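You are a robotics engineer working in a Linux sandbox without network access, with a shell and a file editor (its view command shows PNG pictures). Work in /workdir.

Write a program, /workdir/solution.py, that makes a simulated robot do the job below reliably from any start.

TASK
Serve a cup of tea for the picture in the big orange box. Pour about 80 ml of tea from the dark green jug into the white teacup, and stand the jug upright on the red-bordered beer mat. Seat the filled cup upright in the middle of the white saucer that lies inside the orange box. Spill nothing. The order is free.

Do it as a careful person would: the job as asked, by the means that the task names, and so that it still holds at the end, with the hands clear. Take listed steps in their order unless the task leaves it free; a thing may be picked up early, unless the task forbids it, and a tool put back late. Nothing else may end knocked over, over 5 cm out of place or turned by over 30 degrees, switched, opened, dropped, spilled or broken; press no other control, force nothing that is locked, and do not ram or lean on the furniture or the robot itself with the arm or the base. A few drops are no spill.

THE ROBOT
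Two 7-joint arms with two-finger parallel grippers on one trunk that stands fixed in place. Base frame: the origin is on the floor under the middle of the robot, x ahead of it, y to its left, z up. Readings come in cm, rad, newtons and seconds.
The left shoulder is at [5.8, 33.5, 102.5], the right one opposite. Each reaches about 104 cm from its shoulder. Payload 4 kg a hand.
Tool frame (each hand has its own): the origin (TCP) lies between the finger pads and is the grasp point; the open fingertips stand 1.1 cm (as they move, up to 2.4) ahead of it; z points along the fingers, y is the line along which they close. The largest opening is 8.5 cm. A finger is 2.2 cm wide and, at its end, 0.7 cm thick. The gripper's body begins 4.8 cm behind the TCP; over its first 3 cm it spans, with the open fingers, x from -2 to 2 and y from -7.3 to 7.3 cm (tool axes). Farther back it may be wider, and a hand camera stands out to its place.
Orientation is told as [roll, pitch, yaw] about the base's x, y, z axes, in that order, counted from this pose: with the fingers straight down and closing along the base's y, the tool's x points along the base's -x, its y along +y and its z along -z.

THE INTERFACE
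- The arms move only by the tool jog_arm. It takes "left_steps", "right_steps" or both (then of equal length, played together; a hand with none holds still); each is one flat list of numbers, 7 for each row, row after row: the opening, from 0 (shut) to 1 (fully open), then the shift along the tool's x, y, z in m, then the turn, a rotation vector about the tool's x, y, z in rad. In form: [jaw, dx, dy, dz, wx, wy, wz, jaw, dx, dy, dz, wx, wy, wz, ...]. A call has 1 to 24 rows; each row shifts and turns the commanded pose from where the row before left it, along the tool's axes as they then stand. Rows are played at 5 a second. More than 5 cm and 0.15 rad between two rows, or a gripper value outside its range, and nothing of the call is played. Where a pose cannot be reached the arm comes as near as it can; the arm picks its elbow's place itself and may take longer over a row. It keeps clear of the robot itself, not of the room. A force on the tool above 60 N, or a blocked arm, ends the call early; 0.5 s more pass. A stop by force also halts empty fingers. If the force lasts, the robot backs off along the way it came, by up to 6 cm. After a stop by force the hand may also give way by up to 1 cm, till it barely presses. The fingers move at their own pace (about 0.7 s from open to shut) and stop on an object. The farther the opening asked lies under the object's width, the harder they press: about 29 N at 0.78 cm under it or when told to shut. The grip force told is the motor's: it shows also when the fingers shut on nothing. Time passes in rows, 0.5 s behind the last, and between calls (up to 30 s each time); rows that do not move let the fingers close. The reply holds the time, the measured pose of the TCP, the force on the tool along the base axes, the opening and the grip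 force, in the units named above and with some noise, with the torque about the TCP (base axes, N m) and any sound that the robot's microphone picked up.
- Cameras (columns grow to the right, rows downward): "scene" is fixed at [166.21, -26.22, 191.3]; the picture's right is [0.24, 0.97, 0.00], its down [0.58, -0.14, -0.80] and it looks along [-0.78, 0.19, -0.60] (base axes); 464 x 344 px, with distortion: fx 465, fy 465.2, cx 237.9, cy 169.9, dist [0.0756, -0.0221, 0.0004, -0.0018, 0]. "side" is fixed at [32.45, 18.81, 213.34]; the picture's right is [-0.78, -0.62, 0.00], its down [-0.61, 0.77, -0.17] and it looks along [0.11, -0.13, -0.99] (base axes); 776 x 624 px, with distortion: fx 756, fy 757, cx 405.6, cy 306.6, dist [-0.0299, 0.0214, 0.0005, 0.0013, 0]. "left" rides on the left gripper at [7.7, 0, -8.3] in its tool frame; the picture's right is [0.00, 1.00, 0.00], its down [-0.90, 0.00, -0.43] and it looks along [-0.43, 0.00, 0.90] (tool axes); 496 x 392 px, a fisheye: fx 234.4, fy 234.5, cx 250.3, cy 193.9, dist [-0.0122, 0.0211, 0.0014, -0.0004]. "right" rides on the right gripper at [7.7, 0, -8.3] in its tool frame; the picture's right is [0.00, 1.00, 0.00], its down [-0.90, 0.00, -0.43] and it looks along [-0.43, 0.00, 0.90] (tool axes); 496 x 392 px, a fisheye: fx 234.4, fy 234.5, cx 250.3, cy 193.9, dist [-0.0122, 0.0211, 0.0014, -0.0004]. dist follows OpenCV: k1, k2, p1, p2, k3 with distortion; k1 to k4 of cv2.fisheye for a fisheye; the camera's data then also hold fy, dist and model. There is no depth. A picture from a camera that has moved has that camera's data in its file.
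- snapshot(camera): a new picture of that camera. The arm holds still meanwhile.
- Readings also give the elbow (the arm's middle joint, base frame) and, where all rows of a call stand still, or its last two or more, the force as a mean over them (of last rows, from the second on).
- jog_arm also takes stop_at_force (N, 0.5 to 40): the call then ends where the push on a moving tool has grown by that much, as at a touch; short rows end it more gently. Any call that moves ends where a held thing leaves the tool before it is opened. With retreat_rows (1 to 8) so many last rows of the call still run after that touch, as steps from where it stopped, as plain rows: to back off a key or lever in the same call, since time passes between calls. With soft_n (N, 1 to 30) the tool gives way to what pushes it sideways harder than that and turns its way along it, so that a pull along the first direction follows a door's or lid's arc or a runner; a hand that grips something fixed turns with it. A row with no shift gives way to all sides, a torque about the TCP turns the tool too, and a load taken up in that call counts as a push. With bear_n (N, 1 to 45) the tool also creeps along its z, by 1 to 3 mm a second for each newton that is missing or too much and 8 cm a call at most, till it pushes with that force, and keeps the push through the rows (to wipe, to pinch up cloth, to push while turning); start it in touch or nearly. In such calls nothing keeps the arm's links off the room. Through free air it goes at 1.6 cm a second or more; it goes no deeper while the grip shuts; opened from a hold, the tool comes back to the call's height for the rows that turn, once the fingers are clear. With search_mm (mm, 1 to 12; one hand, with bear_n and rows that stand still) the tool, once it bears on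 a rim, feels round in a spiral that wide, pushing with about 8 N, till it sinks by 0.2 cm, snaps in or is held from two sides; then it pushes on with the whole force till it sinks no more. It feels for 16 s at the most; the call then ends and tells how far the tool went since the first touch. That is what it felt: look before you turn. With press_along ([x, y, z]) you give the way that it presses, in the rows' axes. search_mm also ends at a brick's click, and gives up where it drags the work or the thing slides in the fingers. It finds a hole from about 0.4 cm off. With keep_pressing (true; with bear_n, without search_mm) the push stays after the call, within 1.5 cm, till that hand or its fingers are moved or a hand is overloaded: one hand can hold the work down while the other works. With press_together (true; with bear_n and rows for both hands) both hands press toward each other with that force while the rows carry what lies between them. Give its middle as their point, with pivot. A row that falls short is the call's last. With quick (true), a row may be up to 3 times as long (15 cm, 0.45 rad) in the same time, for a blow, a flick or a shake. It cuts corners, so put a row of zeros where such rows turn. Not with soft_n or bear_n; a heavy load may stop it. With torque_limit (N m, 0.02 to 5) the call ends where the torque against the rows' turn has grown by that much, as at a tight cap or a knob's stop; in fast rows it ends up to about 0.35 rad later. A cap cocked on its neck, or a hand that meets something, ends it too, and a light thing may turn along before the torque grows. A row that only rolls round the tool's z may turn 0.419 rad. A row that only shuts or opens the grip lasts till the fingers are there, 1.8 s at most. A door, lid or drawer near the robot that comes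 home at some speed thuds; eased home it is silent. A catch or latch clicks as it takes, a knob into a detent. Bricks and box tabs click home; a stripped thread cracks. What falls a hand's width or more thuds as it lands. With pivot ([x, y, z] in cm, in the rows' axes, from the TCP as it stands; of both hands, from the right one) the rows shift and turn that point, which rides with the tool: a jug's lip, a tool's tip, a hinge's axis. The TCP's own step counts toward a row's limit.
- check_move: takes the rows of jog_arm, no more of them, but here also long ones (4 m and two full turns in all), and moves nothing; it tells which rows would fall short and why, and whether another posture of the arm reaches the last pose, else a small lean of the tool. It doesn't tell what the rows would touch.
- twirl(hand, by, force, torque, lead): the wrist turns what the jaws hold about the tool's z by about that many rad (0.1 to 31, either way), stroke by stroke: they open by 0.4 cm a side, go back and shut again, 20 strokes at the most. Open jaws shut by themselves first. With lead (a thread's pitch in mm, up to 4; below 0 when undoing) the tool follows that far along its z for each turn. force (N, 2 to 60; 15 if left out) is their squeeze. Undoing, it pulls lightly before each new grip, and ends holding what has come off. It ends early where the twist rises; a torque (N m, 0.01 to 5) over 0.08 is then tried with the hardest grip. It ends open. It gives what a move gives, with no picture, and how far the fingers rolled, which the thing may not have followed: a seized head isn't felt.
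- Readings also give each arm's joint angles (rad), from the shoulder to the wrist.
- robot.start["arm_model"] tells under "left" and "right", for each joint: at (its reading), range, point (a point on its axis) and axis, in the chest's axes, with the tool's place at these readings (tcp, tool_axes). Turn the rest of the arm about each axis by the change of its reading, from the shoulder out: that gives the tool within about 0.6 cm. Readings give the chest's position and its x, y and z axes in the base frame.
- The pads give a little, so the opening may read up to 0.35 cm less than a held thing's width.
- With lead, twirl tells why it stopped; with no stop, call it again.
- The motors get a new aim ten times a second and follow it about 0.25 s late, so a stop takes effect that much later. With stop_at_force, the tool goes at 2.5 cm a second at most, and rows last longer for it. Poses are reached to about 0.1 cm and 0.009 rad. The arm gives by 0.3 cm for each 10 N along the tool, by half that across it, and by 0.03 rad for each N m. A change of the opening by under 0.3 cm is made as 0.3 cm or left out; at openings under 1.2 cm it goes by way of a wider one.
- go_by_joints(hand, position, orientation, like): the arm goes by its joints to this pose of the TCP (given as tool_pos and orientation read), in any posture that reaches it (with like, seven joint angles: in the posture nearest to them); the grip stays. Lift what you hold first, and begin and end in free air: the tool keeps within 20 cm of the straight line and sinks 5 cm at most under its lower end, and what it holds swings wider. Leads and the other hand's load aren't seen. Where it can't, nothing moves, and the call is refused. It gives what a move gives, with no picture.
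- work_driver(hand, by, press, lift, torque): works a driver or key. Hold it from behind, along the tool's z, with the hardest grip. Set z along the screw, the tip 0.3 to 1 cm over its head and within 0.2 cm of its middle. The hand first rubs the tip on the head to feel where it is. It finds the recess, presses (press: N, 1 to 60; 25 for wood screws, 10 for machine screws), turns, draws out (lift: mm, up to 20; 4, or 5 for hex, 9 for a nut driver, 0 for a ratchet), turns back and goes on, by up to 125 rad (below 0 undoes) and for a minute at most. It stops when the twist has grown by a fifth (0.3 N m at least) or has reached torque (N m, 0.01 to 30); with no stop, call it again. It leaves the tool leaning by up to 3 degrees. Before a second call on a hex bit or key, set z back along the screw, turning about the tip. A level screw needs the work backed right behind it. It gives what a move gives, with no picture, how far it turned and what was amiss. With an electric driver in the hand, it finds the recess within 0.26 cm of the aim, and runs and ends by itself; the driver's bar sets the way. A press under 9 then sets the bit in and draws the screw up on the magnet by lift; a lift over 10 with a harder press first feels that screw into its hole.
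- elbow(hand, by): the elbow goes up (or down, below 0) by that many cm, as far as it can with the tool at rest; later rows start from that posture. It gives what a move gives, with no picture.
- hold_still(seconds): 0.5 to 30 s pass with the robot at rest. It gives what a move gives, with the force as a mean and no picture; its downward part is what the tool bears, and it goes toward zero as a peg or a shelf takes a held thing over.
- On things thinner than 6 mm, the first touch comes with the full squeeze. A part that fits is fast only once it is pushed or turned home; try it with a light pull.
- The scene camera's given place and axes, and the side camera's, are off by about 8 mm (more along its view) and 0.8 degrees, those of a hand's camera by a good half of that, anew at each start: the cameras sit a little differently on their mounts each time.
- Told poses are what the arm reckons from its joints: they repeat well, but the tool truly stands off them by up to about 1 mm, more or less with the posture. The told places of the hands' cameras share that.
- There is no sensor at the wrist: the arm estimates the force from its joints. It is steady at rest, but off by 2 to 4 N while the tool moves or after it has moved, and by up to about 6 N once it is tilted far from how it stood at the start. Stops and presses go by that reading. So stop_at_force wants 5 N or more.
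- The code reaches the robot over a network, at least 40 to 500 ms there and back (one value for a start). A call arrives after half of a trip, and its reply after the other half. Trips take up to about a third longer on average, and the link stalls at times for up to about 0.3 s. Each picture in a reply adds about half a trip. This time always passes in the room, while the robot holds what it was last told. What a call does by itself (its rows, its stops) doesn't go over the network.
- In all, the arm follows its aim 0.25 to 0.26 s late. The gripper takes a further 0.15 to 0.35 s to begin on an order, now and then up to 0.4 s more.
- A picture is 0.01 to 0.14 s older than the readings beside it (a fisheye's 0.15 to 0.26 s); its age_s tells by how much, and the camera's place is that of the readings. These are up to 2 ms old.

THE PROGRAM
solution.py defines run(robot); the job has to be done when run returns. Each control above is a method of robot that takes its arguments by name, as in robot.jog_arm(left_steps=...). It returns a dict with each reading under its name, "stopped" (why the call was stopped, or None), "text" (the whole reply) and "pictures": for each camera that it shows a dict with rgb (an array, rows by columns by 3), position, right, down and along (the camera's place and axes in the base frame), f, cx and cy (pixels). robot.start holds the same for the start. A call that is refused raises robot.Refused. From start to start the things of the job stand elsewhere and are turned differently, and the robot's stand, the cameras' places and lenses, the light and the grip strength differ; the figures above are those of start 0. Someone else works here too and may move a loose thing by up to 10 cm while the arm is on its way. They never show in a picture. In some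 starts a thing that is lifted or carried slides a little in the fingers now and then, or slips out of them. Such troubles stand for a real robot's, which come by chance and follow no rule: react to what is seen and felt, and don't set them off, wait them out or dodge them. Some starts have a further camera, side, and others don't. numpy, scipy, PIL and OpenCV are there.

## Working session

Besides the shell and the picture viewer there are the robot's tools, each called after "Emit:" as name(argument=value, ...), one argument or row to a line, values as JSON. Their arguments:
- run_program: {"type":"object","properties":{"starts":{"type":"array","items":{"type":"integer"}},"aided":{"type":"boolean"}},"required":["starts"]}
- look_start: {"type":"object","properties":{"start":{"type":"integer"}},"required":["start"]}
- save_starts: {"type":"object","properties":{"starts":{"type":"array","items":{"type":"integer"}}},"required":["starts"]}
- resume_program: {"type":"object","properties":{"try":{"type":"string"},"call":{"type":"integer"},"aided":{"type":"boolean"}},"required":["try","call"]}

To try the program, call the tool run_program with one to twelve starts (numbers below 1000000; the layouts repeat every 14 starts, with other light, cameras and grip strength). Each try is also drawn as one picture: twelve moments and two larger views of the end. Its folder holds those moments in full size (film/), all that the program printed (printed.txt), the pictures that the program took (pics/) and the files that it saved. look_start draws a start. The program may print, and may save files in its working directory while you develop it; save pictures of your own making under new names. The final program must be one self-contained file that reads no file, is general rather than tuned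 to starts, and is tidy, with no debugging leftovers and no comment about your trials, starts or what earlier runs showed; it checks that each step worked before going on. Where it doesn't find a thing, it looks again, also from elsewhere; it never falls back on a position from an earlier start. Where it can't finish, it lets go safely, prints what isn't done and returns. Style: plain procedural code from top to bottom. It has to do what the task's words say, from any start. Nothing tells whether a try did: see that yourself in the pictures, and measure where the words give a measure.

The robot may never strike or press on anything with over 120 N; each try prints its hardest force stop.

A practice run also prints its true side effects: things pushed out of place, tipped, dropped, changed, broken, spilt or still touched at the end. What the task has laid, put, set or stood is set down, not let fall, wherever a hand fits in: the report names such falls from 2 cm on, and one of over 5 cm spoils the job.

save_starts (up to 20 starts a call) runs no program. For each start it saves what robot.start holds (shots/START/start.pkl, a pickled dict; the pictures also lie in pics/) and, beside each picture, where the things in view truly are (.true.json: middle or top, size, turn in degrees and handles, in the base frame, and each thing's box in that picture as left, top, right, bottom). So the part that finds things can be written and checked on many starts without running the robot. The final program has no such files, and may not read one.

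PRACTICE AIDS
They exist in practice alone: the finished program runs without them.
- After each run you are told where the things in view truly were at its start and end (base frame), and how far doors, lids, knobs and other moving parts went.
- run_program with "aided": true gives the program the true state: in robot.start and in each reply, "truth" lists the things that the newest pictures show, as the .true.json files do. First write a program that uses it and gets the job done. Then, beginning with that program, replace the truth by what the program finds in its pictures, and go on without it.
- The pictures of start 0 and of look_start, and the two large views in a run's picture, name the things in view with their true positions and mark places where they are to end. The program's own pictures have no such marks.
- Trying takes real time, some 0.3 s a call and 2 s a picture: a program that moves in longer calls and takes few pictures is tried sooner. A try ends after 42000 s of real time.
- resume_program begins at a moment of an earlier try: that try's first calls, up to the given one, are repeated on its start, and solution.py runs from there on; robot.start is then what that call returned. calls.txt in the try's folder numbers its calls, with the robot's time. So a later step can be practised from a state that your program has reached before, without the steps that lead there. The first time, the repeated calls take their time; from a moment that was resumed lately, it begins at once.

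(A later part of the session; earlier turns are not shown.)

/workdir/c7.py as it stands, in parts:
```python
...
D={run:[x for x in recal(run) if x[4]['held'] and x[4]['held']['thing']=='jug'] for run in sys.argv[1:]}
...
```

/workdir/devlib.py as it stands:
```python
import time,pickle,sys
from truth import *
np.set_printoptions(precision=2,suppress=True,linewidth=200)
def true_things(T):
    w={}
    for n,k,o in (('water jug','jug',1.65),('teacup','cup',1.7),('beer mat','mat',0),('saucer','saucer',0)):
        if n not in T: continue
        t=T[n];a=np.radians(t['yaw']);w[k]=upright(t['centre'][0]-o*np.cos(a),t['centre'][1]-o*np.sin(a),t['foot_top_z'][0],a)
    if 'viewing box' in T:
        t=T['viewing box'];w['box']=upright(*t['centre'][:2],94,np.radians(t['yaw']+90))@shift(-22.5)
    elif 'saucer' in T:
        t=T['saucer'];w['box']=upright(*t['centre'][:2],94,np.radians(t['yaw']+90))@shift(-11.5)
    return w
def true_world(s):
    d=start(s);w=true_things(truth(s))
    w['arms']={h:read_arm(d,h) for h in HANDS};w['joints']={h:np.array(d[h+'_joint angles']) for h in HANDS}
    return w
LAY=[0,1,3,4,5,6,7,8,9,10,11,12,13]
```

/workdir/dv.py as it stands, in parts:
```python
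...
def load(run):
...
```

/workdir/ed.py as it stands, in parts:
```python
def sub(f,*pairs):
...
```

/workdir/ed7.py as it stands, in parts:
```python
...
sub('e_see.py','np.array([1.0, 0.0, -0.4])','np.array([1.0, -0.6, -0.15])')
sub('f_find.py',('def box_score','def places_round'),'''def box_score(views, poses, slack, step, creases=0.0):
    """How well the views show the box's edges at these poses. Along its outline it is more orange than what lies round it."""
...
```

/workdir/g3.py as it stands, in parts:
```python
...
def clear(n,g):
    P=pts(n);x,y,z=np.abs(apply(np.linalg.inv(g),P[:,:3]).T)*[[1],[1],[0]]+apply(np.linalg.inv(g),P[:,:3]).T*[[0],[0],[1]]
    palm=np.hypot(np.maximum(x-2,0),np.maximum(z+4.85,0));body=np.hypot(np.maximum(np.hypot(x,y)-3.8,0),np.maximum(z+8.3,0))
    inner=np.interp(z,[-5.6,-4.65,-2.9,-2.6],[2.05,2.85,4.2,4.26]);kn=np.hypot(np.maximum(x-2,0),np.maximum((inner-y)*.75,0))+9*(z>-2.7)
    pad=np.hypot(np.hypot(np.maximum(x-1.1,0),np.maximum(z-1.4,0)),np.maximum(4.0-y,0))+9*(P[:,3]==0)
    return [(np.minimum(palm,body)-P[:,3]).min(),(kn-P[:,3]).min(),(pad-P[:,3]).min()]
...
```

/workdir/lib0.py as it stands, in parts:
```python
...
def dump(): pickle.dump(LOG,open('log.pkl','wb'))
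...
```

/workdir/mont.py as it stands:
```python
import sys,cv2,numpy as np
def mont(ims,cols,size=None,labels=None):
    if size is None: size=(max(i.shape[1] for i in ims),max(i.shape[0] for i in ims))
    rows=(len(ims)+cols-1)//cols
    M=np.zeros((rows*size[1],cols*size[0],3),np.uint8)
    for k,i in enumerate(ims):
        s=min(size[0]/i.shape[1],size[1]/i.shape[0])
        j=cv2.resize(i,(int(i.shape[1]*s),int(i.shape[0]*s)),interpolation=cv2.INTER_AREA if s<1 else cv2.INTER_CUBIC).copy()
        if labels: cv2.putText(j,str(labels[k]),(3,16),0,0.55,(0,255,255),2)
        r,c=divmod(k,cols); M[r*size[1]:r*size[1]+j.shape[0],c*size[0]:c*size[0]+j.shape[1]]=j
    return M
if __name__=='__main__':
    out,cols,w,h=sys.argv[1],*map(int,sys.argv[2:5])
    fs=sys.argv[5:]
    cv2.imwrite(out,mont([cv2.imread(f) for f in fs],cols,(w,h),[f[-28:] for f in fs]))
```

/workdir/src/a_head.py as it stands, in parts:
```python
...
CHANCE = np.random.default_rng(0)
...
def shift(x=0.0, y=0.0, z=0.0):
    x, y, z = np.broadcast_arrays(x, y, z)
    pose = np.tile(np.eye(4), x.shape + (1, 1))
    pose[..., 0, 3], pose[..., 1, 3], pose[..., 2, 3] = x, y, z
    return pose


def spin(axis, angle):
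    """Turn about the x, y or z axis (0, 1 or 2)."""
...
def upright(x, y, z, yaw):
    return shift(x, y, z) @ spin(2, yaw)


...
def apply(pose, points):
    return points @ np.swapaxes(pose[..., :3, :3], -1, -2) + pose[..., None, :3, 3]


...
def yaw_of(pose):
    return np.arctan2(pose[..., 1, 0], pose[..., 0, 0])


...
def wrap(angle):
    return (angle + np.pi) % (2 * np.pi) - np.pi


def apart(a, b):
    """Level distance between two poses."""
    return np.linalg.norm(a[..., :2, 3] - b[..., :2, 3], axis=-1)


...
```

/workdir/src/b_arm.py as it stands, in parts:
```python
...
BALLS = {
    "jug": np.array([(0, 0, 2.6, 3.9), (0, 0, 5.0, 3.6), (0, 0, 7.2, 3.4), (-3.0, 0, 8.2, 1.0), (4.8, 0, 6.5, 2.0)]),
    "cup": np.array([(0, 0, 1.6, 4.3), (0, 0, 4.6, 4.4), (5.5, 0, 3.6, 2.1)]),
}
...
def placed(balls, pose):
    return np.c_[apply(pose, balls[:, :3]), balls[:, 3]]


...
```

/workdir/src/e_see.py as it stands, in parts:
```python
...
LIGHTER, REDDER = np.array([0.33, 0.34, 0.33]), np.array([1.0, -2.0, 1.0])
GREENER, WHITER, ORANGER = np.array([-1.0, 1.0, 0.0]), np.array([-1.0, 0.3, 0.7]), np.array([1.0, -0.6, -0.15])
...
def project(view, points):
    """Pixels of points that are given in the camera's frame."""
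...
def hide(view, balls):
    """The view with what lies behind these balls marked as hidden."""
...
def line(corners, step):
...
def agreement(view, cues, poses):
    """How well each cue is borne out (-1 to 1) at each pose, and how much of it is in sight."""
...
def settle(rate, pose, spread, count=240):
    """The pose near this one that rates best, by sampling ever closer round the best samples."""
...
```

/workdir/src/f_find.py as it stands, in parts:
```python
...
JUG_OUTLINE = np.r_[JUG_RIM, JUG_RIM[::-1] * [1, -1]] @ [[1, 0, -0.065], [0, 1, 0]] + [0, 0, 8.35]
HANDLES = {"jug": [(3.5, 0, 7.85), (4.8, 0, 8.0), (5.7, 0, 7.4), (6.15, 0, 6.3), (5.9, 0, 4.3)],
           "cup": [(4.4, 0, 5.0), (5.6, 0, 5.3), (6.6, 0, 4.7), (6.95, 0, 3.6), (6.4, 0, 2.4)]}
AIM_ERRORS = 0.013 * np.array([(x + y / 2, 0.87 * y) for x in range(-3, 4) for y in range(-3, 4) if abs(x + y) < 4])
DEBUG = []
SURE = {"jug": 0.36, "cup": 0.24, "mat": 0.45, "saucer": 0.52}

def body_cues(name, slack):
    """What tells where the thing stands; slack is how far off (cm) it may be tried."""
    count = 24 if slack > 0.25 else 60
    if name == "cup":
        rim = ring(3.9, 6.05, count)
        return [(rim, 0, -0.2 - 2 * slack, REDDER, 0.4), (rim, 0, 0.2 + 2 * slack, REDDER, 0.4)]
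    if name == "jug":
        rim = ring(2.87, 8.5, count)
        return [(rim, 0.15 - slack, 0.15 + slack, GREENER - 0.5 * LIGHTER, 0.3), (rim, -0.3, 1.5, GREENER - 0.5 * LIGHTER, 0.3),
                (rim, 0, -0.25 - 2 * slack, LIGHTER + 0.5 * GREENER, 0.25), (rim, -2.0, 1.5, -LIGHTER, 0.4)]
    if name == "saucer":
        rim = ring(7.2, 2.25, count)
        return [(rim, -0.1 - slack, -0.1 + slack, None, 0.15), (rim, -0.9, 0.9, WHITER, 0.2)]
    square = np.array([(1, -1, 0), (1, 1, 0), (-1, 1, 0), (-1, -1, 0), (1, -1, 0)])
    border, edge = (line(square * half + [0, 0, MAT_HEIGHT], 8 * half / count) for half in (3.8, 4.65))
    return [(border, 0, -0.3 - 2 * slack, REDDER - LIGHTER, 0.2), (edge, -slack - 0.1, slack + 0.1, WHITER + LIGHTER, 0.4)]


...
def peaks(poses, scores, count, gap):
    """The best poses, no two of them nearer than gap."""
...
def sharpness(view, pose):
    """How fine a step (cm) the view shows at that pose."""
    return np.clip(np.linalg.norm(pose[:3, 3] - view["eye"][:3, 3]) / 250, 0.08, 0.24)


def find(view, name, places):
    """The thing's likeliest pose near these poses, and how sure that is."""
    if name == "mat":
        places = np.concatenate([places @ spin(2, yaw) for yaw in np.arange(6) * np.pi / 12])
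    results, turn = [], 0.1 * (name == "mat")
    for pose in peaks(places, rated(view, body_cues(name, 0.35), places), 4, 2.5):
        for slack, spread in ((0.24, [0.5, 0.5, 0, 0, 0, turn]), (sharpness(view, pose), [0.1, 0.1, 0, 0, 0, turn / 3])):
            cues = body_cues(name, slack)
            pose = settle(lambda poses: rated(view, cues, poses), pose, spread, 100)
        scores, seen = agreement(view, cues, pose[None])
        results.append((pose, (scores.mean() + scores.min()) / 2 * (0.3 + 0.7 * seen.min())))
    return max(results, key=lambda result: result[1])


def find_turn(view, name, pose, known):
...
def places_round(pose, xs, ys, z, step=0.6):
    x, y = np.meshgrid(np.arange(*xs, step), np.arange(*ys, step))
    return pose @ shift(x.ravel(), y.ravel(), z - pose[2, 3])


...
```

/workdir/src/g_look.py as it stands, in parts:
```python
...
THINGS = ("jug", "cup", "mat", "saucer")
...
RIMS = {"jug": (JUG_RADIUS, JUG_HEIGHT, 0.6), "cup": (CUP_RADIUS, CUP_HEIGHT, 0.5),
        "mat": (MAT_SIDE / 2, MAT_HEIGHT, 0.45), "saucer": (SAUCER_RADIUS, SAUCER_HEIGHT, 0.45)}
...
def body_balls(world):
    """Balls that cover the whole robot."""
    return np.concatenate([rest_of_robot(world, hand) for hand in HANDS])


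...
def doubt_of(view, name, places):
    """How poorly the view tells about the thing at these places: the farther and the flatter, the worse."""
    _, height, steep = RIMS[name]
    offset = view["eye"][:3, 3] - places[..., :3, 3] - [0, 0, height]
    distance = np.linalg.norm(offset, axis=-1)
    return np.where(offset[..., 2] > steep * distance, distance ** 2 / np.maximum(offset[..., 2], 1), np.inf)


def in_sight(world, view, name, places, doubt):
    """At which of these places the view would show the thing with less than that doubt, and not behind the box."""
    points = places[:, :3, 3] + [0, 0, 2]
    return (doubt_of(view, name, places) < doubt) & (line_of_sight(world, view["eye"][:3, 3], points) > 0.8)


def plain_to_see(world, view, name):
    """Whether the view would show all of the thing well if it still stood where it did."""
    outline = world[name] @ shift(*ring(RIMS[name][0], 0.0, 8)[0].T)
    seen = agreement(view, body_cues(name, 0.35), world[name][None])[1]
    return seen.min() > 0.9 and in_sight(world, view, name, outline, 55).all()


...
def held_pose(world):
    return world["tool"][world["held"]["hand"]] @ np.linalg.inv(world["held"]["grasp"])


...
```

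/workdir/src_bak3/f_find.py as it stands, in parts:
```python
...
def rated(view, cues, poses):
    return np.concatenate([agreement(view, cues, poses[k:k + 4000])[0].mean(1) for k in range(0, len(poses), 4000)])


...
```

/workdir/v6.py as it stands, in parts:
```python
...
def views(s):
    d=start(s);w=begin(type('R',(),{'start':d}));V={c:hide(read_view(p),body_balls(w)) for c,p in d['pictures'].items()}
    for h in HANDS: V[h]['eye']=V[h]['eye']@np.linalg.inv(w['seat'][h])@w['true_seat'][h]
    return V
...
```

```bash
cd /workdir && cat src/b_arm.py; cat r1.py y1.py y2.py ed.py; ls runs
```

```text
# ---------------------------------------------------------------- the arms and the room

# Balls (x, y, z, radius) that cover the hand in its tool frame, and the things in theirs.
HAND_BALLS = np.array(
    [(0, 0, -7.3, 2.6), (0, 0, -10.5, 4.2), (0, 0, -15, 4.4), (0, 0, -20, 4.4), (0, 0, -25.5, 4.6),
     (8.3, 0, -9.6, 2.5), (5.6, 2.6, -16, 3.2), (5.6, -2.6, -16, 3.2)]
    + [(0, side * y, z, r) for side in (1, -1)
       for y, z, r in ((4.6, 0.3, 1.3), (4.9, -1.7, 1.4), (5.5, -3.8, 1.9), (5.2, -6.8, 2.4))])
BALLS = {
    "jug": np.array([(0, 0, 2.6, 3.9), (0, 0, 5.0, 3.6), (0, 0, 7.2, 3.4), (-3.0, 0, 8.2, 1.0), (4.8, 0, 6.5, 2.0)]),
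    "cup": np.array([(0, 0, 1.6, 4.3), (0, 0, 4.6, 4.4), (5.5, 0, 3.6, 2.1)]),
}
# Balls along the arm: from which joint to which, how far between them, radius.
ARM_BALLS = np.array([(1, 3, 0.0, 6.8), (1, 3, 0.2, 6.8), (1, 3, 0.4, 6.8), (1, 3, 0.6, 7.2), (1, 3, 0.8, 7.9),
                      (1, 3, 1.0, 7.9), (3, 5, 0.25, 6.0), (3, 5, 0.5, 5.2), (3, 5, 0.75, 5.2), (3, 5, 1.0, 5.8)])
# The trunk's post and head, in the chest's frame.
TRUNK_BALLS = np.array([(-8, 0, z, 5.0) for z in range(-10, 42, 8)] + [(-7, y, 46, 8.0) for y in (-4, 4)])


def placed(balls, pose):
    return np.c_[apply(pose, balls[:, :3]), balls[:, 3]]


def read_arm(start, hand):
    model = start["arm_model"][hand]
    chest = shift(*start["chest position"])
    chest[:3, :3] = np.transpose(start["chest axes"])
    points = apply(chest, np.array(model["point"]))
    axes = np.array(model["axis"]) @ chest[:3, :3].T
    axes /= np.linalg.norm(axes, axis=1, keepdims=True)
    twists = np.zeros((7, 4, 4))
    for twist, axis, point in zip(twists, axes, points):
        twist[:3, :3] = np.cross(np.eye(3), axis)
        twist[:3, 3] = np.cross(point, axis)
    tool = shift(*model["tcp"])
    tool[:3, :3] = Rotation.from_matrix(np.transpose(model["tool_axes"])).as_matrix()
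    low, high = np.transpose(model["range"])
    low[3] = 0.2  # a straight elbow is no place to work from
    return {"at": np.array(model["at"]), "low": low, "high": high, "points": points, "axes": axes,
            "twists": twists, "tool": chest @ tool, "trunk": placed(TRUNK_BALLS, chest)}


def forward(arm, joints):
    """Tool poses, and the joints' points and axes, for rows of joint angles."""
    frame = np.tile(np.eye(4), (len(joints), 1, 1))
    points, axes = np.empty((2, len(joints), 7, 3))
    for i, twist in enumerate(arm["twists"]):
        points[:, i] = frame[:, :3, :3] @ arm["points"][i] + frame[:, :3, 3]
        axes[:, i] = frame[:, :3, :3] @ arm["axes"][i]
        angle = (joints[:, i] - arm["at"][i])[:, None, None]
        frame = frame @ (np.eye(4) + np.sin(angle) * twist + (1 - np.cos(angle)) * (twist @ twist))
    return frame @ arm["tool"], points, axes


def joint_step(arm, joints, goal, damping=1e-4):
    """The least change of the joints toward the goal poses, which is how the arm itself moves."""
    tool, points, axes = forward(arm, joints)
    error = np.c_[(goal[..., :3, 3] - tool[:, :3, 3]) / 100,
                  rotation_vector(goal[..., :3, :3] @ np.swapaxes(tool[:, :3, :3], 1, 2))]
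    rates = np.concatenate([np.cross(axes, tool[:, None, :3, 3] - points) / 100, axes], 2)
    normal = np.swapaxes(rates, 1, 2) @ rates + damping * np.eye(6)
    return (rates @ np.linalg.solve(normal, error[..., None]))[..., 0]


def miss(tool, goal):
    turn = rotation_vector(goal[..., :3, :3] @ np.swapaxes(tool[..., :3, :3], -1, -2))
    return np.linalg.norm(goal[..., :3, 3] - tool[..., :3, 3], axis=-1) + 20 * np.linalg.norm(turn, axis=-1)


def postures(arm, goals, now, tries=12):
    """Postures that reach the goal poses: the goals' numbers and the joint angles."""
    which = np.repeat(np.arange(len(goals)), tries)
    offset = goals[which, :2, 3] - arm["points"][1, :2]
    scatter = np.resize([1, 1, 2.5], (len(which), 1)) * [0.4, 0.3, 0.7, 0.2, 0.8, 0.4, 1.2]
    joints = CHANCE.normal([0, 0.3, 0, 1.4, 0, 1.2, 0], scatter)
    joints[:, 0] += np.arctan2(offset[:, 1], offset[:, 0]) * np.sign(arm["axes"][0, 2])
    joints[::tries] = now
    for damping in [1e-2] * 14 + [1e-4] * 10:
        joints = joints + np.clip(joint_step(arm, joints, goals[which], damping), -0.5, 0.5)
        joints = np.clip(wrap(joints), arm["low"] + 0.08, arm["high"] - 0.08)
    good = miss(forward(arm, joints)[0], goals[which]) < 0.1
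    return which[good], joints[good]


def link_centres(points):
    first, last = ARM_BALLS[:, 0].astype(int), ARM_BALLS[:, 1].astype(int)
    return points[:, first] + (points[:, last] - points[:, first]) * ARM_BALLS[:, 2, None]


def gap_to_balls(balls, centres):
    square = (centres ** 2).sum(-1)[..., None] - 2 * centres @ balls[:, :3].T + (balls[:, :3] ** 2).sum(-1)
    return (np.sqrt(np.maximum(square, 0)) - balls[:, 3]).min(-1)


def gap_to_box(box, centres, walls_only=False):
    x, y, z = np.moveaxis(apply(np.linalg.inv(box), centres), -1, 0)
    y = np.abs(y) + np.clip(x / BOX_DEPTH, 0, 1) * (BOX_HALF - BOX_BACK_HALF)
    z = BOX_TOP / 2 if walls_only else z
    outside = np.hypot(np.maximum(y - BOX_HALF, 0), np.maximum(z - BOX_TOP, 0))
    inside = np.minimum(BOX_HALF - BOX_WALL - y, np.minimum(BOX_TOP - BOX_WALL - z, z - BOX_FLOOR + 1.5))
    return np.hypot(np.maximum(np.maximum(outside, inside), 0), np.maximum(np.maximum(-x, x - BOX_DEPTH), 0))


def line_of_sight(world, eyes, points):
    """How far the lines from the eyes to the points keep off the box."""
    line = eyes[..., None, :] + (points - eyes)[..., None, :] * np.linspace(0, 1, 30)[:, None]
    return gap_to_box(world["box"], line).min(-1)


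def gap_to_thing(name, pose, centres):
    radius, height, handle = {"jug": (JUG_RADIUS + 0.2, JUG_HEIGHT, 6.7), "cup": (CUP_RADIUS, CUP_HEIGHT, 7.4),
                              "saucer": (SAUCER_RADIUS, SAUCER_HEIGHT, 1.0)}[name]
    x, y, z = np.moveaxis(apply(np.linalg.inv(pose), centres), -1, 0)
    level = np.minimum(np.hypot(x, y) - radius, np.hypot(x - np.clip(x, 0, handle - 0.5), y) - 0.5)
    return np.hypot(np.maximum(level, 0), np.maximum(z - height, 0))


def rest_of_robot(world, hand):
    """Balls that cover the trunk, and the other arm if its posture is given."""
    trunk = world["arms"][hand]["trunk"]
    if other(hand) not in world["joints"]:
        return trunk
    tool, points, _ = forward(world["arms"][other(hand)], world["joints"][other(hand)][None])
    return np.r_[trunk, np.c_[link_centres(points)[0], ARM_BALLS[:, 3]], placed(HAND_BALLS, tool[0])]


def hand_room(world, tool, touching=None, held=None):
    """Spare room (good above 0) round the hand, and round the thing `touching` if it is held at those poses."""
    centres, radii = apply(tool, HAND_BALLS[:, :3]), HAND_BALLS[:, 3]
    room = np.minimum(gap_to_box(world["box"], centres) - radii - 2.0, 4 * (centres[..., 2] - radii - COUNTER_Z - 0.6))
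    others = [name for name in ("jug", "cup", "saucer") if name != touching and name in world]
    for name in others:
        room = np.minimum(room, 4 * (gap_to_thing(name, world[name], centres) - radii - 0.7))
    room = room.min(-1)
    if held is not None:
        centres, radii = apply(held, BALLS[touching][:, :3]), BALLS[touching][:, 3]
        room = np.minimum(room, 3 * (gap_to_box(world["box"], centres, True) - radii - 1.5).min(-1))
        for name in set(others) - {"saucer"}:
            gap = (gap_to_thing(name, world[name], centres) - radii).min(-1)
            gap += np.maximum(1 - apart(held, world[touching]) / 3, 0)  # it may be drawn out from a tight spot
            room = np.minimum(room, np.where(tilt_of(held) > 0.1, 20 * gap, 5 * (gap - 0.8)))
    return room


def arm_room(world, hand, joints):
    """Spare room (good above 0) round the arm's links and in its joints' ranges; also the tool poses."""
    arm = world["arms"][hand]
    tool, points, _ = forward(arm, joints)
    links, radii = link_centres(points)[:, 1:], ARM_BALLS[1:, 3]
    room = np.minimum(gap_to_box(world["box"], links) - 2.5, links[..., 2] - COUNTER_Z - 4)
    for name in ("jug", "cup"):
        if name in world:
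            room = np.minimum(room, gap_to_thing(name, world[name], links[:, 5:]).min(1, keepdims=True) - 2)
    loaded = np.r_[HAND_BALLS, [(0, 0, 0, 5.0)]]
    fingers = apply(tool, loaded[:, :3])
    robot = rest_of_robot(world, hand)
    room = (np.minimum(room, gap_to_balls(robot, links) - 4) - radii).min(1)
    room = np.minimum(room, (gap_to_balls(robot, fingers) - loaded[:, 3] - 3).min(1))
    for own in (points[:, 0], points[:, 1], (points[:, 1] + points[:, 2]) / 2, points[:, 2]):
        room = np.minimum(room, (np.linalg.norm(fingers - own[:, None], axis=2) - loaded[:, 3] - 8).min(1))
    return np.minimum(room, 20 * (np.minimum(joints - arm["low"], arm["high"] - joints).min(1) - 0.04)), tool


# replay note_things on logs: r1.py RUNS
exec(open('dv.py').read())
for run in sys.argv[1:]:
    M={};prev=None;E={n:[] for n in THINGS};arms={h:read_arm(getlog(run)[0][3],h) for h in HANDS};t0=time.time();S=load(run)
    for i,tag,v,p,w,a,W in S:
        if 'box' not in w or 'fisheye'!=p.get('model'): continue
        u=dict(w,arms=arms);u.update(M);u.setdefault('doubt',{})
        if prev is not None:
            u['lost']=set(M['lost'])|(w['lost']-prev['lost'])
            hp=(prev['held'] or {}).get('thing')
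            if hp and not w['held']: u[hp]=w[hp];u['doubt'][hp]=np.inf;u['lost'].add(hp)
        b={n:u.get(n) for n in THINGS};l0=set(u['lost']);note_things(u,v);held=(w['held'] or {}).get('thing')
        for n in THINGS:
            if n==held or n not in W: continue
            if n in u and u[n] is not b[n]:
                e=apart(u[n],W[n]);y=abs(np.degrees(wrap(yaw_of(u[n])-yaw_of(W[n])))) if n in BALLS else 0;E[n].append(e)
                if e>.9 or y>12: print('  ',i,tag,n,'err %.1f yaw %.0f doubt %.0f'%(e,y,u['doubt'][n]))
            if n in u['lost'] and (n not in l0 or n not in a['lost'] and n in w['lost']): print('  ',i,tag,n,'LOST' if n not in l0 else 'not found','doubt %.0f'%doubt_of(v,n,W[n]))
        M={k:u[k] for k in (*THINGS,'lost','doubt') if k in u};prev=a
    print(run,{n:(len(e),float(np.round(np.median(e),2))) for n,e in E.items() if e},'%.1f s/look'%((time.time()-t0)/len(S)),flush=True)
# all snapshots at which the estimated yaw of jug/cup is off by >12 deg, or position >1.2
exec(open('dv.py').read())
ims=[]
for run in sys.argv[1:]:
    last={}
    for i,tag,v,p,w,a,W in load(run):
        if not v['fisheye']: continue
        for n in ('jug','cup'):
            if n in a and n in W and n!=(a['held'] or {}).get('thing') and n not in a['lost'] and (n not in w or not np.allclose(w[n],a[n])):
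                e=np.degrees(wrap(yaw_of(a[n])-yaw_of(W[n])));d=apart(a[n],W[n])
                if abs(e)>10 or d>1.2:
                    ww=dict(w,arms=ARMS) if 0 else None
                    print(run[9:],i,tag,n,'yaw err %.0f pos %.1f doubt %.0f'%(e,d,a['doubt'][n]))
                    if last.get(n,0)<2:
                        last[n]=last.get(n,0)+1
                        im=draw(p,v,[(turn_cues(n,.1),a[n],(0,255,0)),(turn_cues(n,.1),W[n],(255,0,0))],1,.7);cv2.putText(im,'%s %d %s'%(run[9:],i,n),(2,20),0,.6,(0,255,255),2);ims.append(im)
cv2.imwrite('my/a.png',mont(ims[:12],3))
# y2.py run:idx:name ... cues at true pose and at fit, with scores
exec(open('dv.py').read())
ims=[]
for x in sys.argv[1:]:
    run,k,n=x.split(':');run=sorted(glob.glob('runs/*start'+run))[-1][5:];L=getlog(run)
    i,tag,v,p,w,a,W=[s for s in load(run) if s[0]==int(k)][0];w=dict(w,arms={h:read_arm(L[0][3],h) for h in HANDS})
    B=[body_balls(w)]+([placed(BALLS[w['held']['thing']],held_pose(w))] if w['held'] else [])
    if n in('mat','saucer'): B+=[placed(BALLS[t],w[t]) for t in BALLS if t in w and t!=(w['held'] or {}).get('thing')]
    v=hide(v,np.concatenate(B));P,sc=find(v,n,places_round(W[n],(-.61,.61),(-.61,.61),W[n][2,3]));c=body_cues(n,sharpness(v,P))
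    print(x,'score %.2f'%sc,*agreement(v,c,P[None]),'err',(P-W[n])[:3,3],'doubt %.0f'%doubt_of(v,n,P),'plain',plain_to_see(w,v,n))
    im=draw(p,v,[(c,P,(0,255,0))],1,.7);im[v['depth']<999]//=2;cv2.putText(im,x,(2,20),0,.6,(0,255,255),2);ims.append(im)
cv2.imwrite('my/a.png',mont(ims[:12],3))
def sub(f,*pairs):
    s=open('src/'+f).read()
    for a,b in zip(pairs[::2],pairs[1::2]):
        if isinstance(a,tuple):
            i=s.index(a[0]);j=s.index(a[1],i) if a[1] else len(s);s=s[:i]+b+s[j:]
        else:
            assert s.count(a)==1,(f,a,s.count(a));s=s.replace(a,b)
    open('src/'+f,'w').write(s)
003_start0
004_start0
005_start6
006_start0
007_start6
008_start6
009_start5
009_start6
010_start6
011_start7
011_start8
012_start7
013_start8
016_start4
016_start5
016_start7
017_start0
017_start1
017_start10
017_start11
017_start13
017_start19
017_start26
017_start3
017_start4
017_start6
017_start8
017_start9
018_start13
020_start210
020_start211
020_start213
020_start214
020_start215
020_start216
020_start217
020_start218
020_start219
020_start220
020_start221
020_start223
```

```bash
cd /workdir && cp -r src src_bak4 && cat > r4.py <<'E'
# cache of views (first 260 calls of each 020 run) for scoring tests
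exec(open('dv.py').read())
out=[]
for run in sorted(glob.glob('runs/020_*'))+['runs/017_start0','runs/017_start4','runs/017_start9','runs/017_start13']:
    run=run[5:]
    try: S=load(run)
    except Exception as e: print(run,e);continue
    S=[s for s in S if s[2]['fisheye'] and 'box' in s[4] and s[0]<330]
    for i,tag,v,p,w,a,W in S[::2]:
        held=(w['held'] or {}).get('thing')
        B=[body_balls(w)]+([placed(BALLS[held],held_pose(w))] if held else [])
        for n in THINGS:
            if n==held or n not in W: continue
            if n=='mat': B+=[placed(BALLS[t],W[t]) for t in BALLS if t in W and t!=held]
            vv=hide(v,np.concatenate(B))
            if in_sight(w,vv,n,W[n][None],70)[0] and agreement(vv,body_cues(n,.35),W[n][None])[1].min()>.5:
                out.append((run[9:],i,tag,n,p['rgb'],{k:x for k,x in vv.items() if k not in('colour','depth')},np.concatenate(B),W,plain_to_see({**w,**W},vv,n)))
    print(run,len(out),flush=True)
pickle.dump(out,open('/tmp/views.pkl','wb'))
E
OMP_NUM_THREADS=1 timeout 570 python r4.py
```

```text
020_start210 63
020_start211 97
020_start213 120
020_start214 148
020_start215 191
020_start216 248
020_start217 302
020_start218 325
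020_start219 346
020_start220 406
020_start221 448
020_start223 493
017_start0 list index out of range
017_start4 516
017_start9 546
017_start13 list index out of range
```

```bash
cd /workdir && python - <<'E'
from ed import sub
sub('f_find.py',('    results, turn = [], 0.1 * (name == "mat")','    return max(results'),'''    results, turn = [], 0.1 * (name == "mat")
    for place in peaks(places, rated(view, body_cues(name, 0.35), places), 4, 2.5):
        pose = place
        for slack, spread in ((0.24, [0.5, 0.5, 0.3 * ZF, 0, 0, turn]), (sharpness(view, pose), [0.1, 0.1, 0.15 * ZF, 0, 0, turn / 3])):
            cues = body_cues(name, slack)
            pose = settle(lambda poses: rated(view, cues, poses) - ZP * (poses[:, 2, 3] - place[2, 3]) ** 2, pose, spread, 100)
        scores, seen = agreement(view, cues, pose[None])
        DEBUG.append((pose, scores, seen))
        results.append((shift(z=place[2, 3] - pose[2, 3]) @ pose, (scores.mean() + scores.min()) / 2 * (0.3 + 0.7 * seen.min())))
''','DEBUG = []','DEBUG = []\nZF, ZP = 1, 0.05')
E
cat > r5.py <<'E'
# r5.py tag "code" [names]: true/false scores on cached views
exec(open('dv.py').read())
exec(sys.argv[2]);names=sys.argv[3:] or THINGS
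R=[]
for run,i,tag,n,rgb,v,B,W,plain in pickle.load(open('/tmp/views.pkl','rb')):
    if n not in names: continue
    v=dict(v,colour=np.log(cv2.GaussianBlur(rgb.astype(np.float32),(0,0),.7)+10),depth=np.zeros(rgb.shape[:2]));v=hide(v,B)
    DEBUG.clear();T=W[n]@shift(*CHANCE.normal(0,.3,2))
    if n!='mat': T=shift(*T[:3,3])
    P,s=find(v,n,places_round(T,(-.61,.61),(-.61,.61),W[n][2,3]));d=min(DEBUG,key=lambda x:apart(x[0],P))
    pl=places_round(T,(-13,13),(-13,13),W[n][2,3]);pl=pl[(apart(pl,W[n])>3.5)&(doubt_of(v,n,pl)<80)]
    F,f=find(v,n,pl) if len(pl) else (T,0)
    if apart(F,W[n])<2: f=0
    R.append((run,i,n,s,apart(P,W[n]),d[0][2,3]-W[n][2,3],f,doubt_of(v,n,W[n]),plain,d[1][0]))
pickle.dump(R,open('/tmp/R_%s.pkl'%sys.argv[1],'wb'))
q=lambda a,p:np.round(np.percentile(a,p),2)
for n in names:
    r=[x for x in R if x[2]==n];p=[x for x in r if x[8]];c=[x for x in r if x[7]<30]
    print(sys.argv[1],n,len(r),'true(plain)',q([x[3] for x in p],[0,5,25,50]),'all',q([x[3] for x in r],[5,25,50]),'false',q([x[6] for x in r],[50,95,100]),'err',q([x[4] for x in r],[50,90,100]),'close',q([x[4] for x in c],[50,90,100]),'dz',q([x[5] for x in r],[5,50,95]))
E
export OMP_NUM_THREADS=1; (time python r5.py z0 "ZF=0") 2>&1 | grep -v '^$\|user\|sys' & python r5.py z1 "ZF=1"; wait
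```

```text
z1 jug 88 true(plain) [0.33 0.45 0.55 0.57] all [0.36 0.53 0.57] false [0.19 0.31 0.35] err [0.17 0.33 1.72] close [0.14 0.27 0.66] dz [-0.24  0.09  0.33]
z1 cup 277 true(plain) [0.18 0.39 0.53 0.59] all [0.37 0.49 0.57] false [0.09 0.13 0.2 ] err [0.21 0.4  0.72] close [0.18 0.32 0.47] dz [-0.08  0.09  0.39]
z1 mat 149 true(plain) [0.37 0.44 0.61 0.68] all [0.37 0.52 0.57] false [0.21 0.31 0.39] err [0.31 0.54 0.85] close [0.14 0.21 0.22] dz [-0.09  0.08  0.31]
z1 saucer 32 true(plain) [0.71 0.71 0.71 0.72] all [0.51 0.54 0.61] false [0.   0.29 0.4 ] err [0.39 0.9  1.07] close [0.15 0.36 0.5 ] dz [-0.28  0.07  0.32]
z0 jug 88 true(plain) [0.33 0.43 0.52 0.56] all [0.37 0.5  0.55] false [0.2  0.31 0.38] err [0.16 0.31 1.63] close [0.14 0.25 0.31] dz [0. 0. 0.]
z0 cup 277 true(plain) [0.14 0.35 0.52 0.58] all [0.35 0.48 0.55] false [0.08 0.11 0.19] err [0.17 0.34 0.62] close [0.16 0.33 0.61] dz [0. 0. 0.]
z0 mat 149 true(plain) [0.36 0.43 0.61 0.67] all [0.36 0.52 0.57] false [0.19 0.3  0.34] err [0.26 0.48 0.79] close [0.14 0.22 0.26] dz [-0.  0.  0.]
z0 saucer 32 true(plain) [0.73 0.73 0.73 0.74] all [0.51 0.52 0.59] false [0.   0.29 0.31] err [0.37 0.66 0.88] close [0.3  0.39 0.39] dz [0. 0. 0.]
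real	1m45.047s
```

```bash
cd /workdir && export OMP_NUM_THREADS=1; python r5.py z2 "ZP=0.2" & python - <<'E'
import pickle,numpy as np
np.set_printoptions(precision=2,suppress=True)
A,B=[pickle.load(open('/tmp/R_%s.pkl'%t,'rb')) for t in('z0','z1')]
lim=dict(jug=.42,cup=.33,mat=.46,saucer=.55)
for a,b in zip(A,B):
    if b[3]<lim[b[2]] or b[4]>.9: print(b[0],b[1],b[2],'s %.2f/%.2f err %.2f/%.2f dz %.2f doubt %.0f'%(a[3],b[3],a[4],b[4],b[5],b[7]),'PLAIN' if b[8] else '',b[9])
E
wait
```

```text
210 14 mat s 0.38/0.39 err 0.47/0.63 dz 0.24 doubt 57  [0.32 0.59]
210 20 mat s 0.36/0.37 err 0.35/0.45 dz 0.30 doubt 43 PLAIN [0.29 0.61]
210 27 cup s 0.29/0.29 err 0.10/0.07 dz 0.05 doubt 55  [0.42 0.5 ]
210 27 mat s 0.45/0.46 err 0.40/0.55 dz 0.20 doubt 64  [0.37 0.72]
210 93 mat s 0.46/0.46 err 0.60/0.64 dz 0.03 doubt 68  [0.37 0.78]
210 99 mat s 0.25/0.25 err 0.60/0.65 dz -0.07 doubt 50  [0.27 0.59]
210 108 mat s 0.29/0.29 err 0.74/0.85 dz 0.14 doubt 70  [0.22 0.5 ]
210 115 mat s 0.22/0.22 err 0.55/0.72 dz 0.24 doubt 59  [0.13 0.49]
210 134 mat s 0.39/0.39 err 0.53/0.48 dz -0.05 doubt 44  [0.4  0.74]
210 143 mat s 0.40/0.40 err 0.71/0.83 dz 0.14 doubt 69  [0.36 0.54]
210 149 mat s 0.28/0.28 err 0.63/0.63 dz 0.00 doubt 48  [0.14 0.7 ]
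210 155 mat s 0.37/0.37 err 0.52/0.45 dz -0.06 doubt 43  [0.25 0.72]
210 167 mat s 0.45/0.45 err 0.26/0.32 dz 0.09 doubt 37 PLAIN [0.35 0.76]
210 209 mat s 0.43/0.43 err 0.10/0.09 dz -0.02 doubt 19  [0.59 0.69]
210 258 saucer s 0.77/0.79 err 0.48/1.07 dz 0.32 doubt 64  [0.78 0.83]
210 264 saucer s 0.52/0.53 err 0.23/0.06 dz -0.19 doubt 22  [0.82 0.79]
211 243 saucer s 0.55/0.55 err 0.34/0.36 dz 0.14 doubt 24  [0.72 0.8 ]
213 182 saucer s 0.50/0.51 err 0.39/0.36 dz 0.07 doubt 23  [0.69 0.84]
214 147 mat s 0.20/0.20 err 0.79/0.75 dz -0.10 doubt 66  [0.27 0.38]
214 159 jug s 0.36/0.36 err 0.19/0.18 dz 0.01 doubt 47  [0.49 0.69 0.67 0.21]
215 47 mat s 0.36/0.36 err 0.42/0.56 dz 0.10 doubt 70  [0.42 0.73]
215 53 mat s 0.41/0.42 err 0.21/0.55 dz 0.24 doubt 60  [0.31 0.74]
215 107 mat s 0.36/0.36 err 0.28/0.53 dz 0.20 doubt 58  [0.35 0.76]
215 170 saucer s 0.76/0.77 err 0.88/1.02 dz 0.13 doubt 53  [0.76 0.79]
215 184 saucer s 0.52/0.52 err 0.27/0.04 dz -0.32 doubt 25  [0.73 0.8 ]
215 199 saucer s 0.51/0.51 err 0.25/0.50 dz 0.23 doubt 25  [0.68 0.82]
215 205 saucer s 0.51/0.51 err 0.62/0.72 dz 0.14 doubt 40  [0.69 0.79]
215 218 saucer s 0.52/0.51 err 0.32/0.30 dz -0.09 doubt 25  [0.7 0.8]
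215 224 saucer s 0.52/0.52 err 0.67/0.72 dz 0.11 doubt 40  [0.69 0.81]
215 237 saucer s 0.51/0.51 err 0.28/0.22 dz -0.05 doubt 25  [0.7  0.82]
217 308 jug s 0.33/0.33 err 0.45/0.52 dz 0.07 doubt 34 PLAIN [0.32 0.66 0.57 0.22]
217 326 saucer s 0.73/0.74 err 0.57/0.98 dz 0.19 doubt 69  [0.73 0.75]
218 16 mat s 0.42/0.43 err 0.09/0.13 dz 0.27 doubt 49 PLAIN [0.62 0.37]
218 22 mat s 0.38/0.39 err 0.07/0.18 dz 0.16 doubt 64  [0.55 0.5 ]
218 159 saucer s 0.53/0.54 err 0.12/0.13 dz -0.23 doubt 24  [0.75 0.81]
219 18 cup s 0.19/0.20 err 0.19/0.34 dz 0.28 doubt 47 PLAIN [0.32 0.17]
220 75 mat s 0.42/0.42 err 0.16/0.26 dz 0.07 doubt 61  [0.58 0.77]
220 153 cup s 0.31/0.31 err 0.28/0.26 dz 0.08 doubt 45 PLAIN [0.36 0.3 ]
220 153 mat s 0.35/0.35 err 0.15/0.25 dz 0.22 doubt 59  [0.5  0.59]
220 296 jug s 0.45/0.45 err 1.63/1.72 dz 0.13 doubt 35 PLAIN [0.35 0.54 0.51 0.8 ]
223 206 jug s 0.26/0.27 err 0.09/0.19 dz 0.18 doubt 37  [0.46 0.71 0.65 0.07]
223 224 jug s 0.40/0.40 err 0.29/0.31 dz 0.07 doubt 63  [0.37 0.6  0.58 0.32]
223 256 jug s 0.28/0.29 err 0.07/0.18 dz 0.19 doubt 37  [0.48 0.7  0.66 0.09]
223 286 jug s 0.28/0.30 err 0.14/0.24 dz 0.25 doubt 37  [0.47 0.71 0.64 0.11]
9 14 cup s 0.14/0.18 err 0.11/0.18 dz 0.50 doubt 48 PLAIN [0.32 0.13]
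9 133 jug s 0.40/0.37 err 0.16/0.66 dz -0.72 doubt 17 PLAIN [0.22 0.6  0.59 0.68]
z2 jug 88 true(plain) [0.33 0.44 0.54 0.57] all [0.37 0.51 0.56] false [0.19 0.31 0.35] err [0.16 0.31 1.7 ] close [0.14 0.26 0.31] dz [-0.08  0.04  0.14]
z2 cup 277 true(plain) [0.15 0.38 0.52 0.59] all [0.37 0.49 0.57] false [0.08 0.12 0.19] err [0.2  0.35 0.58] close [0.18 0.31 0.47] dz [-0.07  0.06  0.21]
z2 mat 149 true(plain) [0.36 0.43 0.61 0.68] all [0.36 0.52 0.57] false [0.2  0.31 0.39] err [0.28 0.47 0.78] close [0.14 0.22 0.24] dz [-0.05  0.04  0.16]
z2 saucer 32 true(plain) [0.73 0.73 0.73 0.74] all [0.51 0.54 0.61] false [0.   0.3  0.32] err [0.36 0.81 0.96] close [0.22 0.38 0.49] dz [-0.17  0.02  0.13]
```

```bash
cd /workdir && cat > r6.py <<'E'
# r6.py run:i:name ... crop of cached views
exec(open('dv.py').read())
V=pickle.load(open('/tmp/views.pkl','rb'));ims=[]
for x in sys.argv[1:]:
    a,b,c=x.split(':');run,i,tag,n,rgb,v,B,W,plain=[s for s in V if (s[0],s[1],s[3])==(a,int(b),c)][0]
    u,w=project(v,apply(np.linalg.inv(v['eye'])@W[n],np.array([[0,0,RIMS[n][1]]])))
    im=cv2.getRectSubPix(np.ascontiguousarray(rgb[...,::-1]),(130,130),(float(u[0]),float(w[0])));im=cv2.resize(im,None,fx=2.5,fy=2.5,interpolation=cv2.INTER_CUBIC);cv2.putText(im,x,(2,20),0,.6,(0,255,255),2);ims.append(im)
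cv2.imwrite('my/a.png',mont(ims,4))
E
python r6.py 210:20:mat 210:149:mat 218:16:mat 215:53:mat 219:18:cup 9:14:cup 220:153:cup 220:296:jug 223:206:jug 217:308:jug 214:159:jug 9:133:jug
```

```text
(no output)
```

View /workdir/my/a.png

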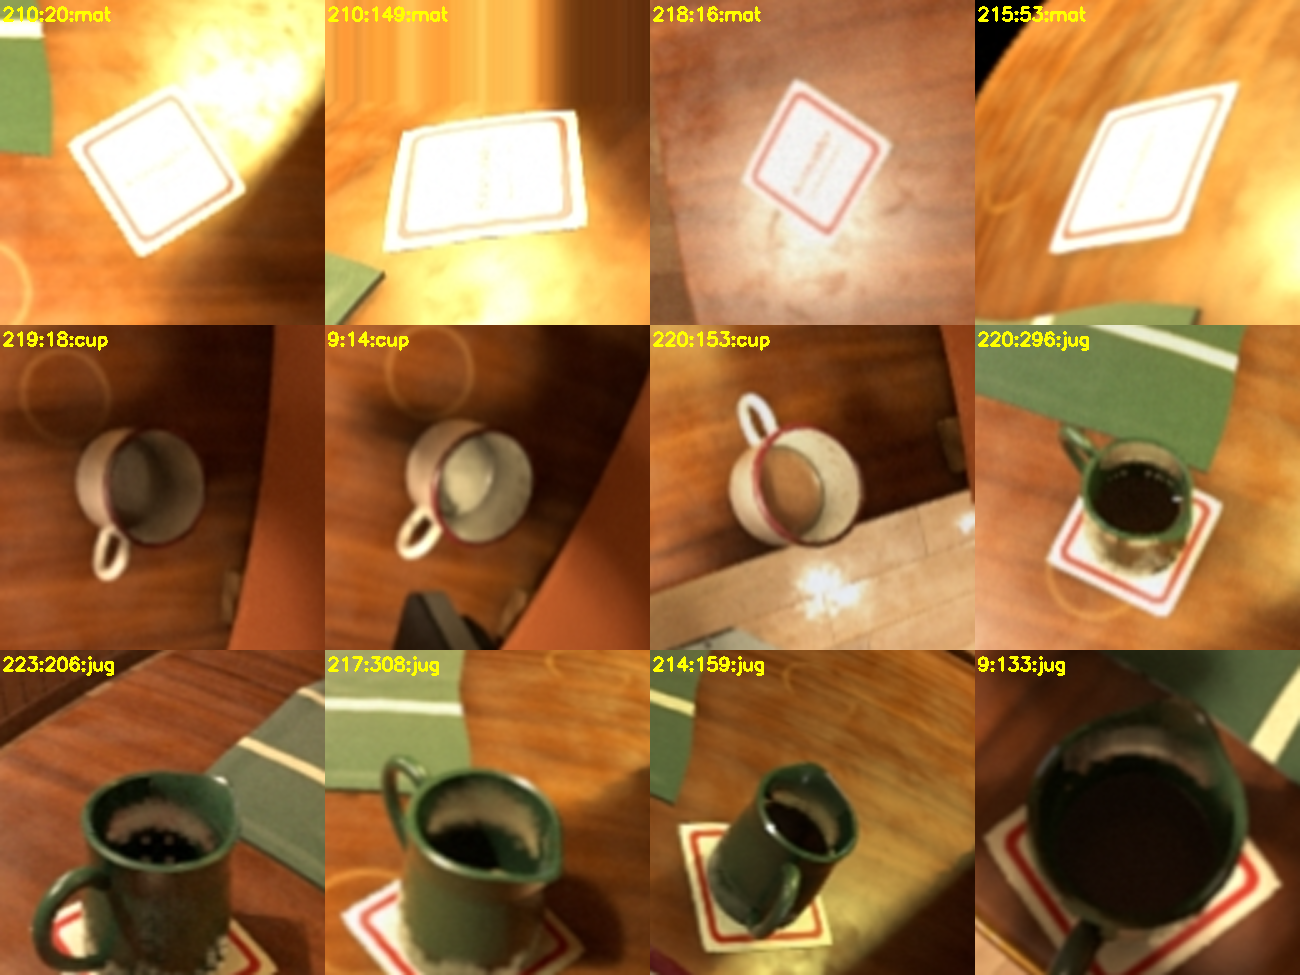

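```bash
cd /workdir && export OMP_NUM_THREADS=1; python - <<'E'
from ed import sub
sub('f_find.py','ZF, ZP = 1, 0.05','ZF, ZP = 1, 0.1\nMS, MC = REDDER - LIGHTER, 0.2','(border, 0, -0.3 - 2 * slack, REDDER - LIGHTER, 0.2)','(border, 0, -0.3 - 2 * slack, MS, MC)')
E
cat > r7.py <<'E'
# handle cue stats
exec(open('dv.py').read())
V=pickle.load(open('/tmp/views.pkl','rb'));turns=np.radians(np.arange(-180,180,3.))
def variants(n,sl):
    h=line(HANDLES[n],.3);sp=line(JUG_OUTLINE[6:-6],.3);o=.45+2*sl
    S={'old':GREENER-.5*LIGHTER,'chroma':GREENER} if n=='jug' else {'old':WHITER+.5*LIGHTER,'chroma':WHITER,'mix':WHITER+.2*LIGHTER}
    for k,s in S.items(): yield k,[(h,0,o,s,.3),(h,0,-o,s,.3)]+[(sp,-sl,sl,s,.3)]*(n=='jug')
out=[]
for run,i,tag,n,rgb,v,B,W,plain in V:
    if n not in BALLS: continue
    v=dict(v,colour=np.log(cv2.GaussianBlur(rgb.astype(np.float32),(0,0),.7)+10),depth=np.zeros(rgb.shape[:2]));v=hide(v,B)
    P,s=find(v,n,W[n][None]);P=upright(*P[:3,3],yaw_of(W[n]))
    out.append((run,i,n,doubt_of(v,n,P),{k:agreement(v,c,P@spin(2,turns)) for k,c in variants(n,sharpness(v,P))},wrap(np.arctan2(*(v['eye']-P)[[1,0],3])-yaw_of(P))))
pickle.dump(out,open('/tmp/turns.pkl','wb'))
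E
python r7.py & (python r5.py m1 "MS,MC=np.array([0,-.5,-.5]),.06" mat; python r5.py m2 "MS,MC=np.array([.5,-1,-.3]),.1" mat;python r5.py m3 "MS,MC=np.array([.5,-1,0]),.06" mat); wait
cat > r8.py <<'E'
import pickle,numpy as np
np.set_printoptions(precision=2,suppress=True)
T=np.abs(np.arange(-180,180,3.));D=pickle.load(open('/tmp/turns.pkl','rb'))
for n in('jug','cup'):
  for k in D[[d[2] for d in D].index(n)][4]:
    for nm,f in (('mean',lambda s:s.mean(1)),('min',lambda s:s[:,:2].min(1) if n=='cup' else (2*s[:,:2].min(1)+s[:,2])/3)):
        R=np.array([(f(d[4][k][0])[T<8].max(),f(d[4][k][0])[T>20].max(),d[4][k][1][60].mean()) for d in D if d[2]==n])
        bad=R[:,1]>R[:,0];print(n,k,nm,'true',np.percentile(R[:,0],[5,25,50]),'false',np.percentile(R[:,1],[50,90,99,100]),'wrong',bad.sum(),'/',len(R),'wrong&seen',(bad&(R[:,2]>.8)).sum(),np.sort(R[bad,1])[::-1][:6])
E
python r8.py
```

```text
m1 mat 149 true(plain) [0.48 0.65 0.74 0.77] all [0.49 0.57 0.7 ] false [0.27 0.35 0.39] err [0.28 0.48 1.79] close [0.14 0.22 0.24] dz [-0.11  0.05  0.21]
m2 mat 149 true(plain) [0.46 0.63 0.72 0.75] all [0.49 0.56 0.67] false [0.24 0.34 0.38] err [0.28 0.47 1.74] close [0.14 0.22 0.24] dz [-0.09  0.05  0.21]
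m3 mat 149 true(plain) [0.46 0.63 0.71 0.76] all [0.5  0.57 0.67] false [0.24 0.34 0.53] err [0.28 0.48 1.06] close [0.14 0.22 0.24] dz [-0.08  0.06  0.2 ]
jug old mean true [0.32 0.41 0.5 ] false [0.22 0.28 0.32 0.33] wrong 2 / 88 wrong&seen 0 [0.28 0.22]
jug old min true [0.18 0.32 0.46] false [0.19 0.23 0.28 0.31] wrong 6 / 88 wrong&seen 4 [0.31 0.24 0.23 0.2  0.18 0.17]
jug chroma mean true [0.19 0.35 0.45] false [0.19 0.28 0.34 0.38] wrong 6 / 88 wrong&seen 4 [0.3  0.3  0.28 0.26 0.21 0.18]
jug chroma min true [0.16 0.3  0.42] false [0.17 0.25 0.3  0.31] wrong 8 / 88 wrong&seen 7 [0.31 0.29 0.27 0.22 0.2  0.19]
cup old mean true [0.   0.44 0.57] false [0.24 0.32 0.57 0.7 ] wrong 37 / 277 wrong&seen 12 [0.7  0.6  0.59 0.57 0.52 0.44]
cup old min true [0.   0.25 0.43] false [0.18 0.29 0.56 0.67] wrong 60 / 277 wrong&seen 34 [0.67 0.59 0.57 0.56 0.51 0.4 ]
cup chroma mean true [0.   0.37 0.49] false [0.2  0.27 0.48 0.64] wrong 32 / 277 wrong&seen 7 [0.64 0.51 0.5  0.48 0.47 0.35]
cup chroma min true [0.   0.19 0.35] false [0.14 0.23 0.45 0.61] wrong 61 / 277 wrong&seen 35 [0.61 0.5  0.46 0.45 0.44 0.28]
cup mix mean true [0.   0.41 0.53] false [0.22 0.28 0.53 0.67] wrong 37 / 277 wrong&seen 12 [0.67 0.54 0.53 0.53 0.52 0.39]
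cup mix min true [0.   0.22 0.38] false [0.15 0.24 0.51 0.64] wrong 58 / 277 wrong&seen 32 [0.64 0.52 0.52 0.5  0.5  0.32]
```

```bash
cd /workdir && cat >> r8.py <<'E'
for d in D:
    if d[2]=='cup':
        s,seen=d[4]['old'];s=s.mean(1);t=s[T<8].max();f=np.where(T>20,s,-1)
        if f.max()>t and f.max()>.3: print(d[0],d[1],'doubt %.0f true %.2f seen %.1f false %.2f at %d cam at %.0f'%(d[3],t,seen[60].mean(),f.max(),f.argmax()*3-180,np.degrees(d[5])))
E
python r8.py | tail -n +11; python - <<'E'
import pickle
for x in pickle.load(open('/tmp/R_m2.pkl','rb')):
    if x[4]>.9 or x[3]<.48: print(x)
E
```

```text
210 68 doubt 65 true 0.00 seen 0.0 false 0.44 at 90 cam at -94
213 73 doubt 10 true 0.44 seen 0.2 false 0.52 at -147 cam at 35
216 75 doubt 11 true 0.09 seen 0.1 false 0.31 at -156 cam at 6
219 88 doubt 13 true 0.05 seen 1.0 false 0.31 at -144 cam at -35
219 112 doubt 13 true 0.03 seen 1.0 false 0.32 at -144 cam at -26
219 137 doubt 13 true 0.10 seen 1.0 false 0.33 at -144 cam at -40
219 162 doubt 13 true 0.09 seen 1.0 false 0.32 at -144 cam at -29
220 18 doubt 37 true 0.53 seen 1.0 false 0.70 at -99 cam at 62
223 206 doubt 21 true 0.45 seen 1.0 false 0.57 at 81 cam at -121
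223 256 doubt 21 true 0.44 seen 1.0 false 0.60 at 69 cam at -115
223 286 doubt 21 true 0.46 seen 1.0 false 0.59 at 69 cam at -118
('210', 108, 'mat', np.float64(0.42350151389837265), np.float64(0.6029469359091842), np.float64(0.0666801613912611), 0, array(69.58434725), np.False_, array([0.45643598, 0.41252336]))
('218', 16, 'mat', np.float64(0.45888376235961914), np.float64(0.09291368104552511), np.float64(0.16520987514068963), np.float64(0.1824362501502037), array(49.48629002), np.True_, array([0.75244653, 0.36102951]))
('218', 22, 'mat', np.float64(0.41465077641971254), np.float64(0.1234933543906736), np.float64(0.08578786404324035), 0, array(64.0091666), np.False_, array([0.70628373, 0.49262832]))
('218', 115, 'mat', np.float64(0.11634492668751123), np.float64(1.0871591905185678), np.float64(-0.0789974620214764), np.float64(0.13004237039099453), array(59.06855268), np.False_, array([0.38010085, 0.11195598]))
('220', 153, 'mat', np.float64(0.4144585431686469), np.float64(0.18783685923682894), np.float64(0.09988993426387083), np.float64(0.2511505952104926), array(59.29417412), np.False_, array([0.68673308, 0.58040543]))
('4', 130, 'mat', np.float64(0.2009705447284371), np.float64(1.7434046878204263), np.float64(-0.07107984636347453), np.float64(0.20727625831989197), array(62.82120631), np.False_, array([0.58923239, 0.17803214]))
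```

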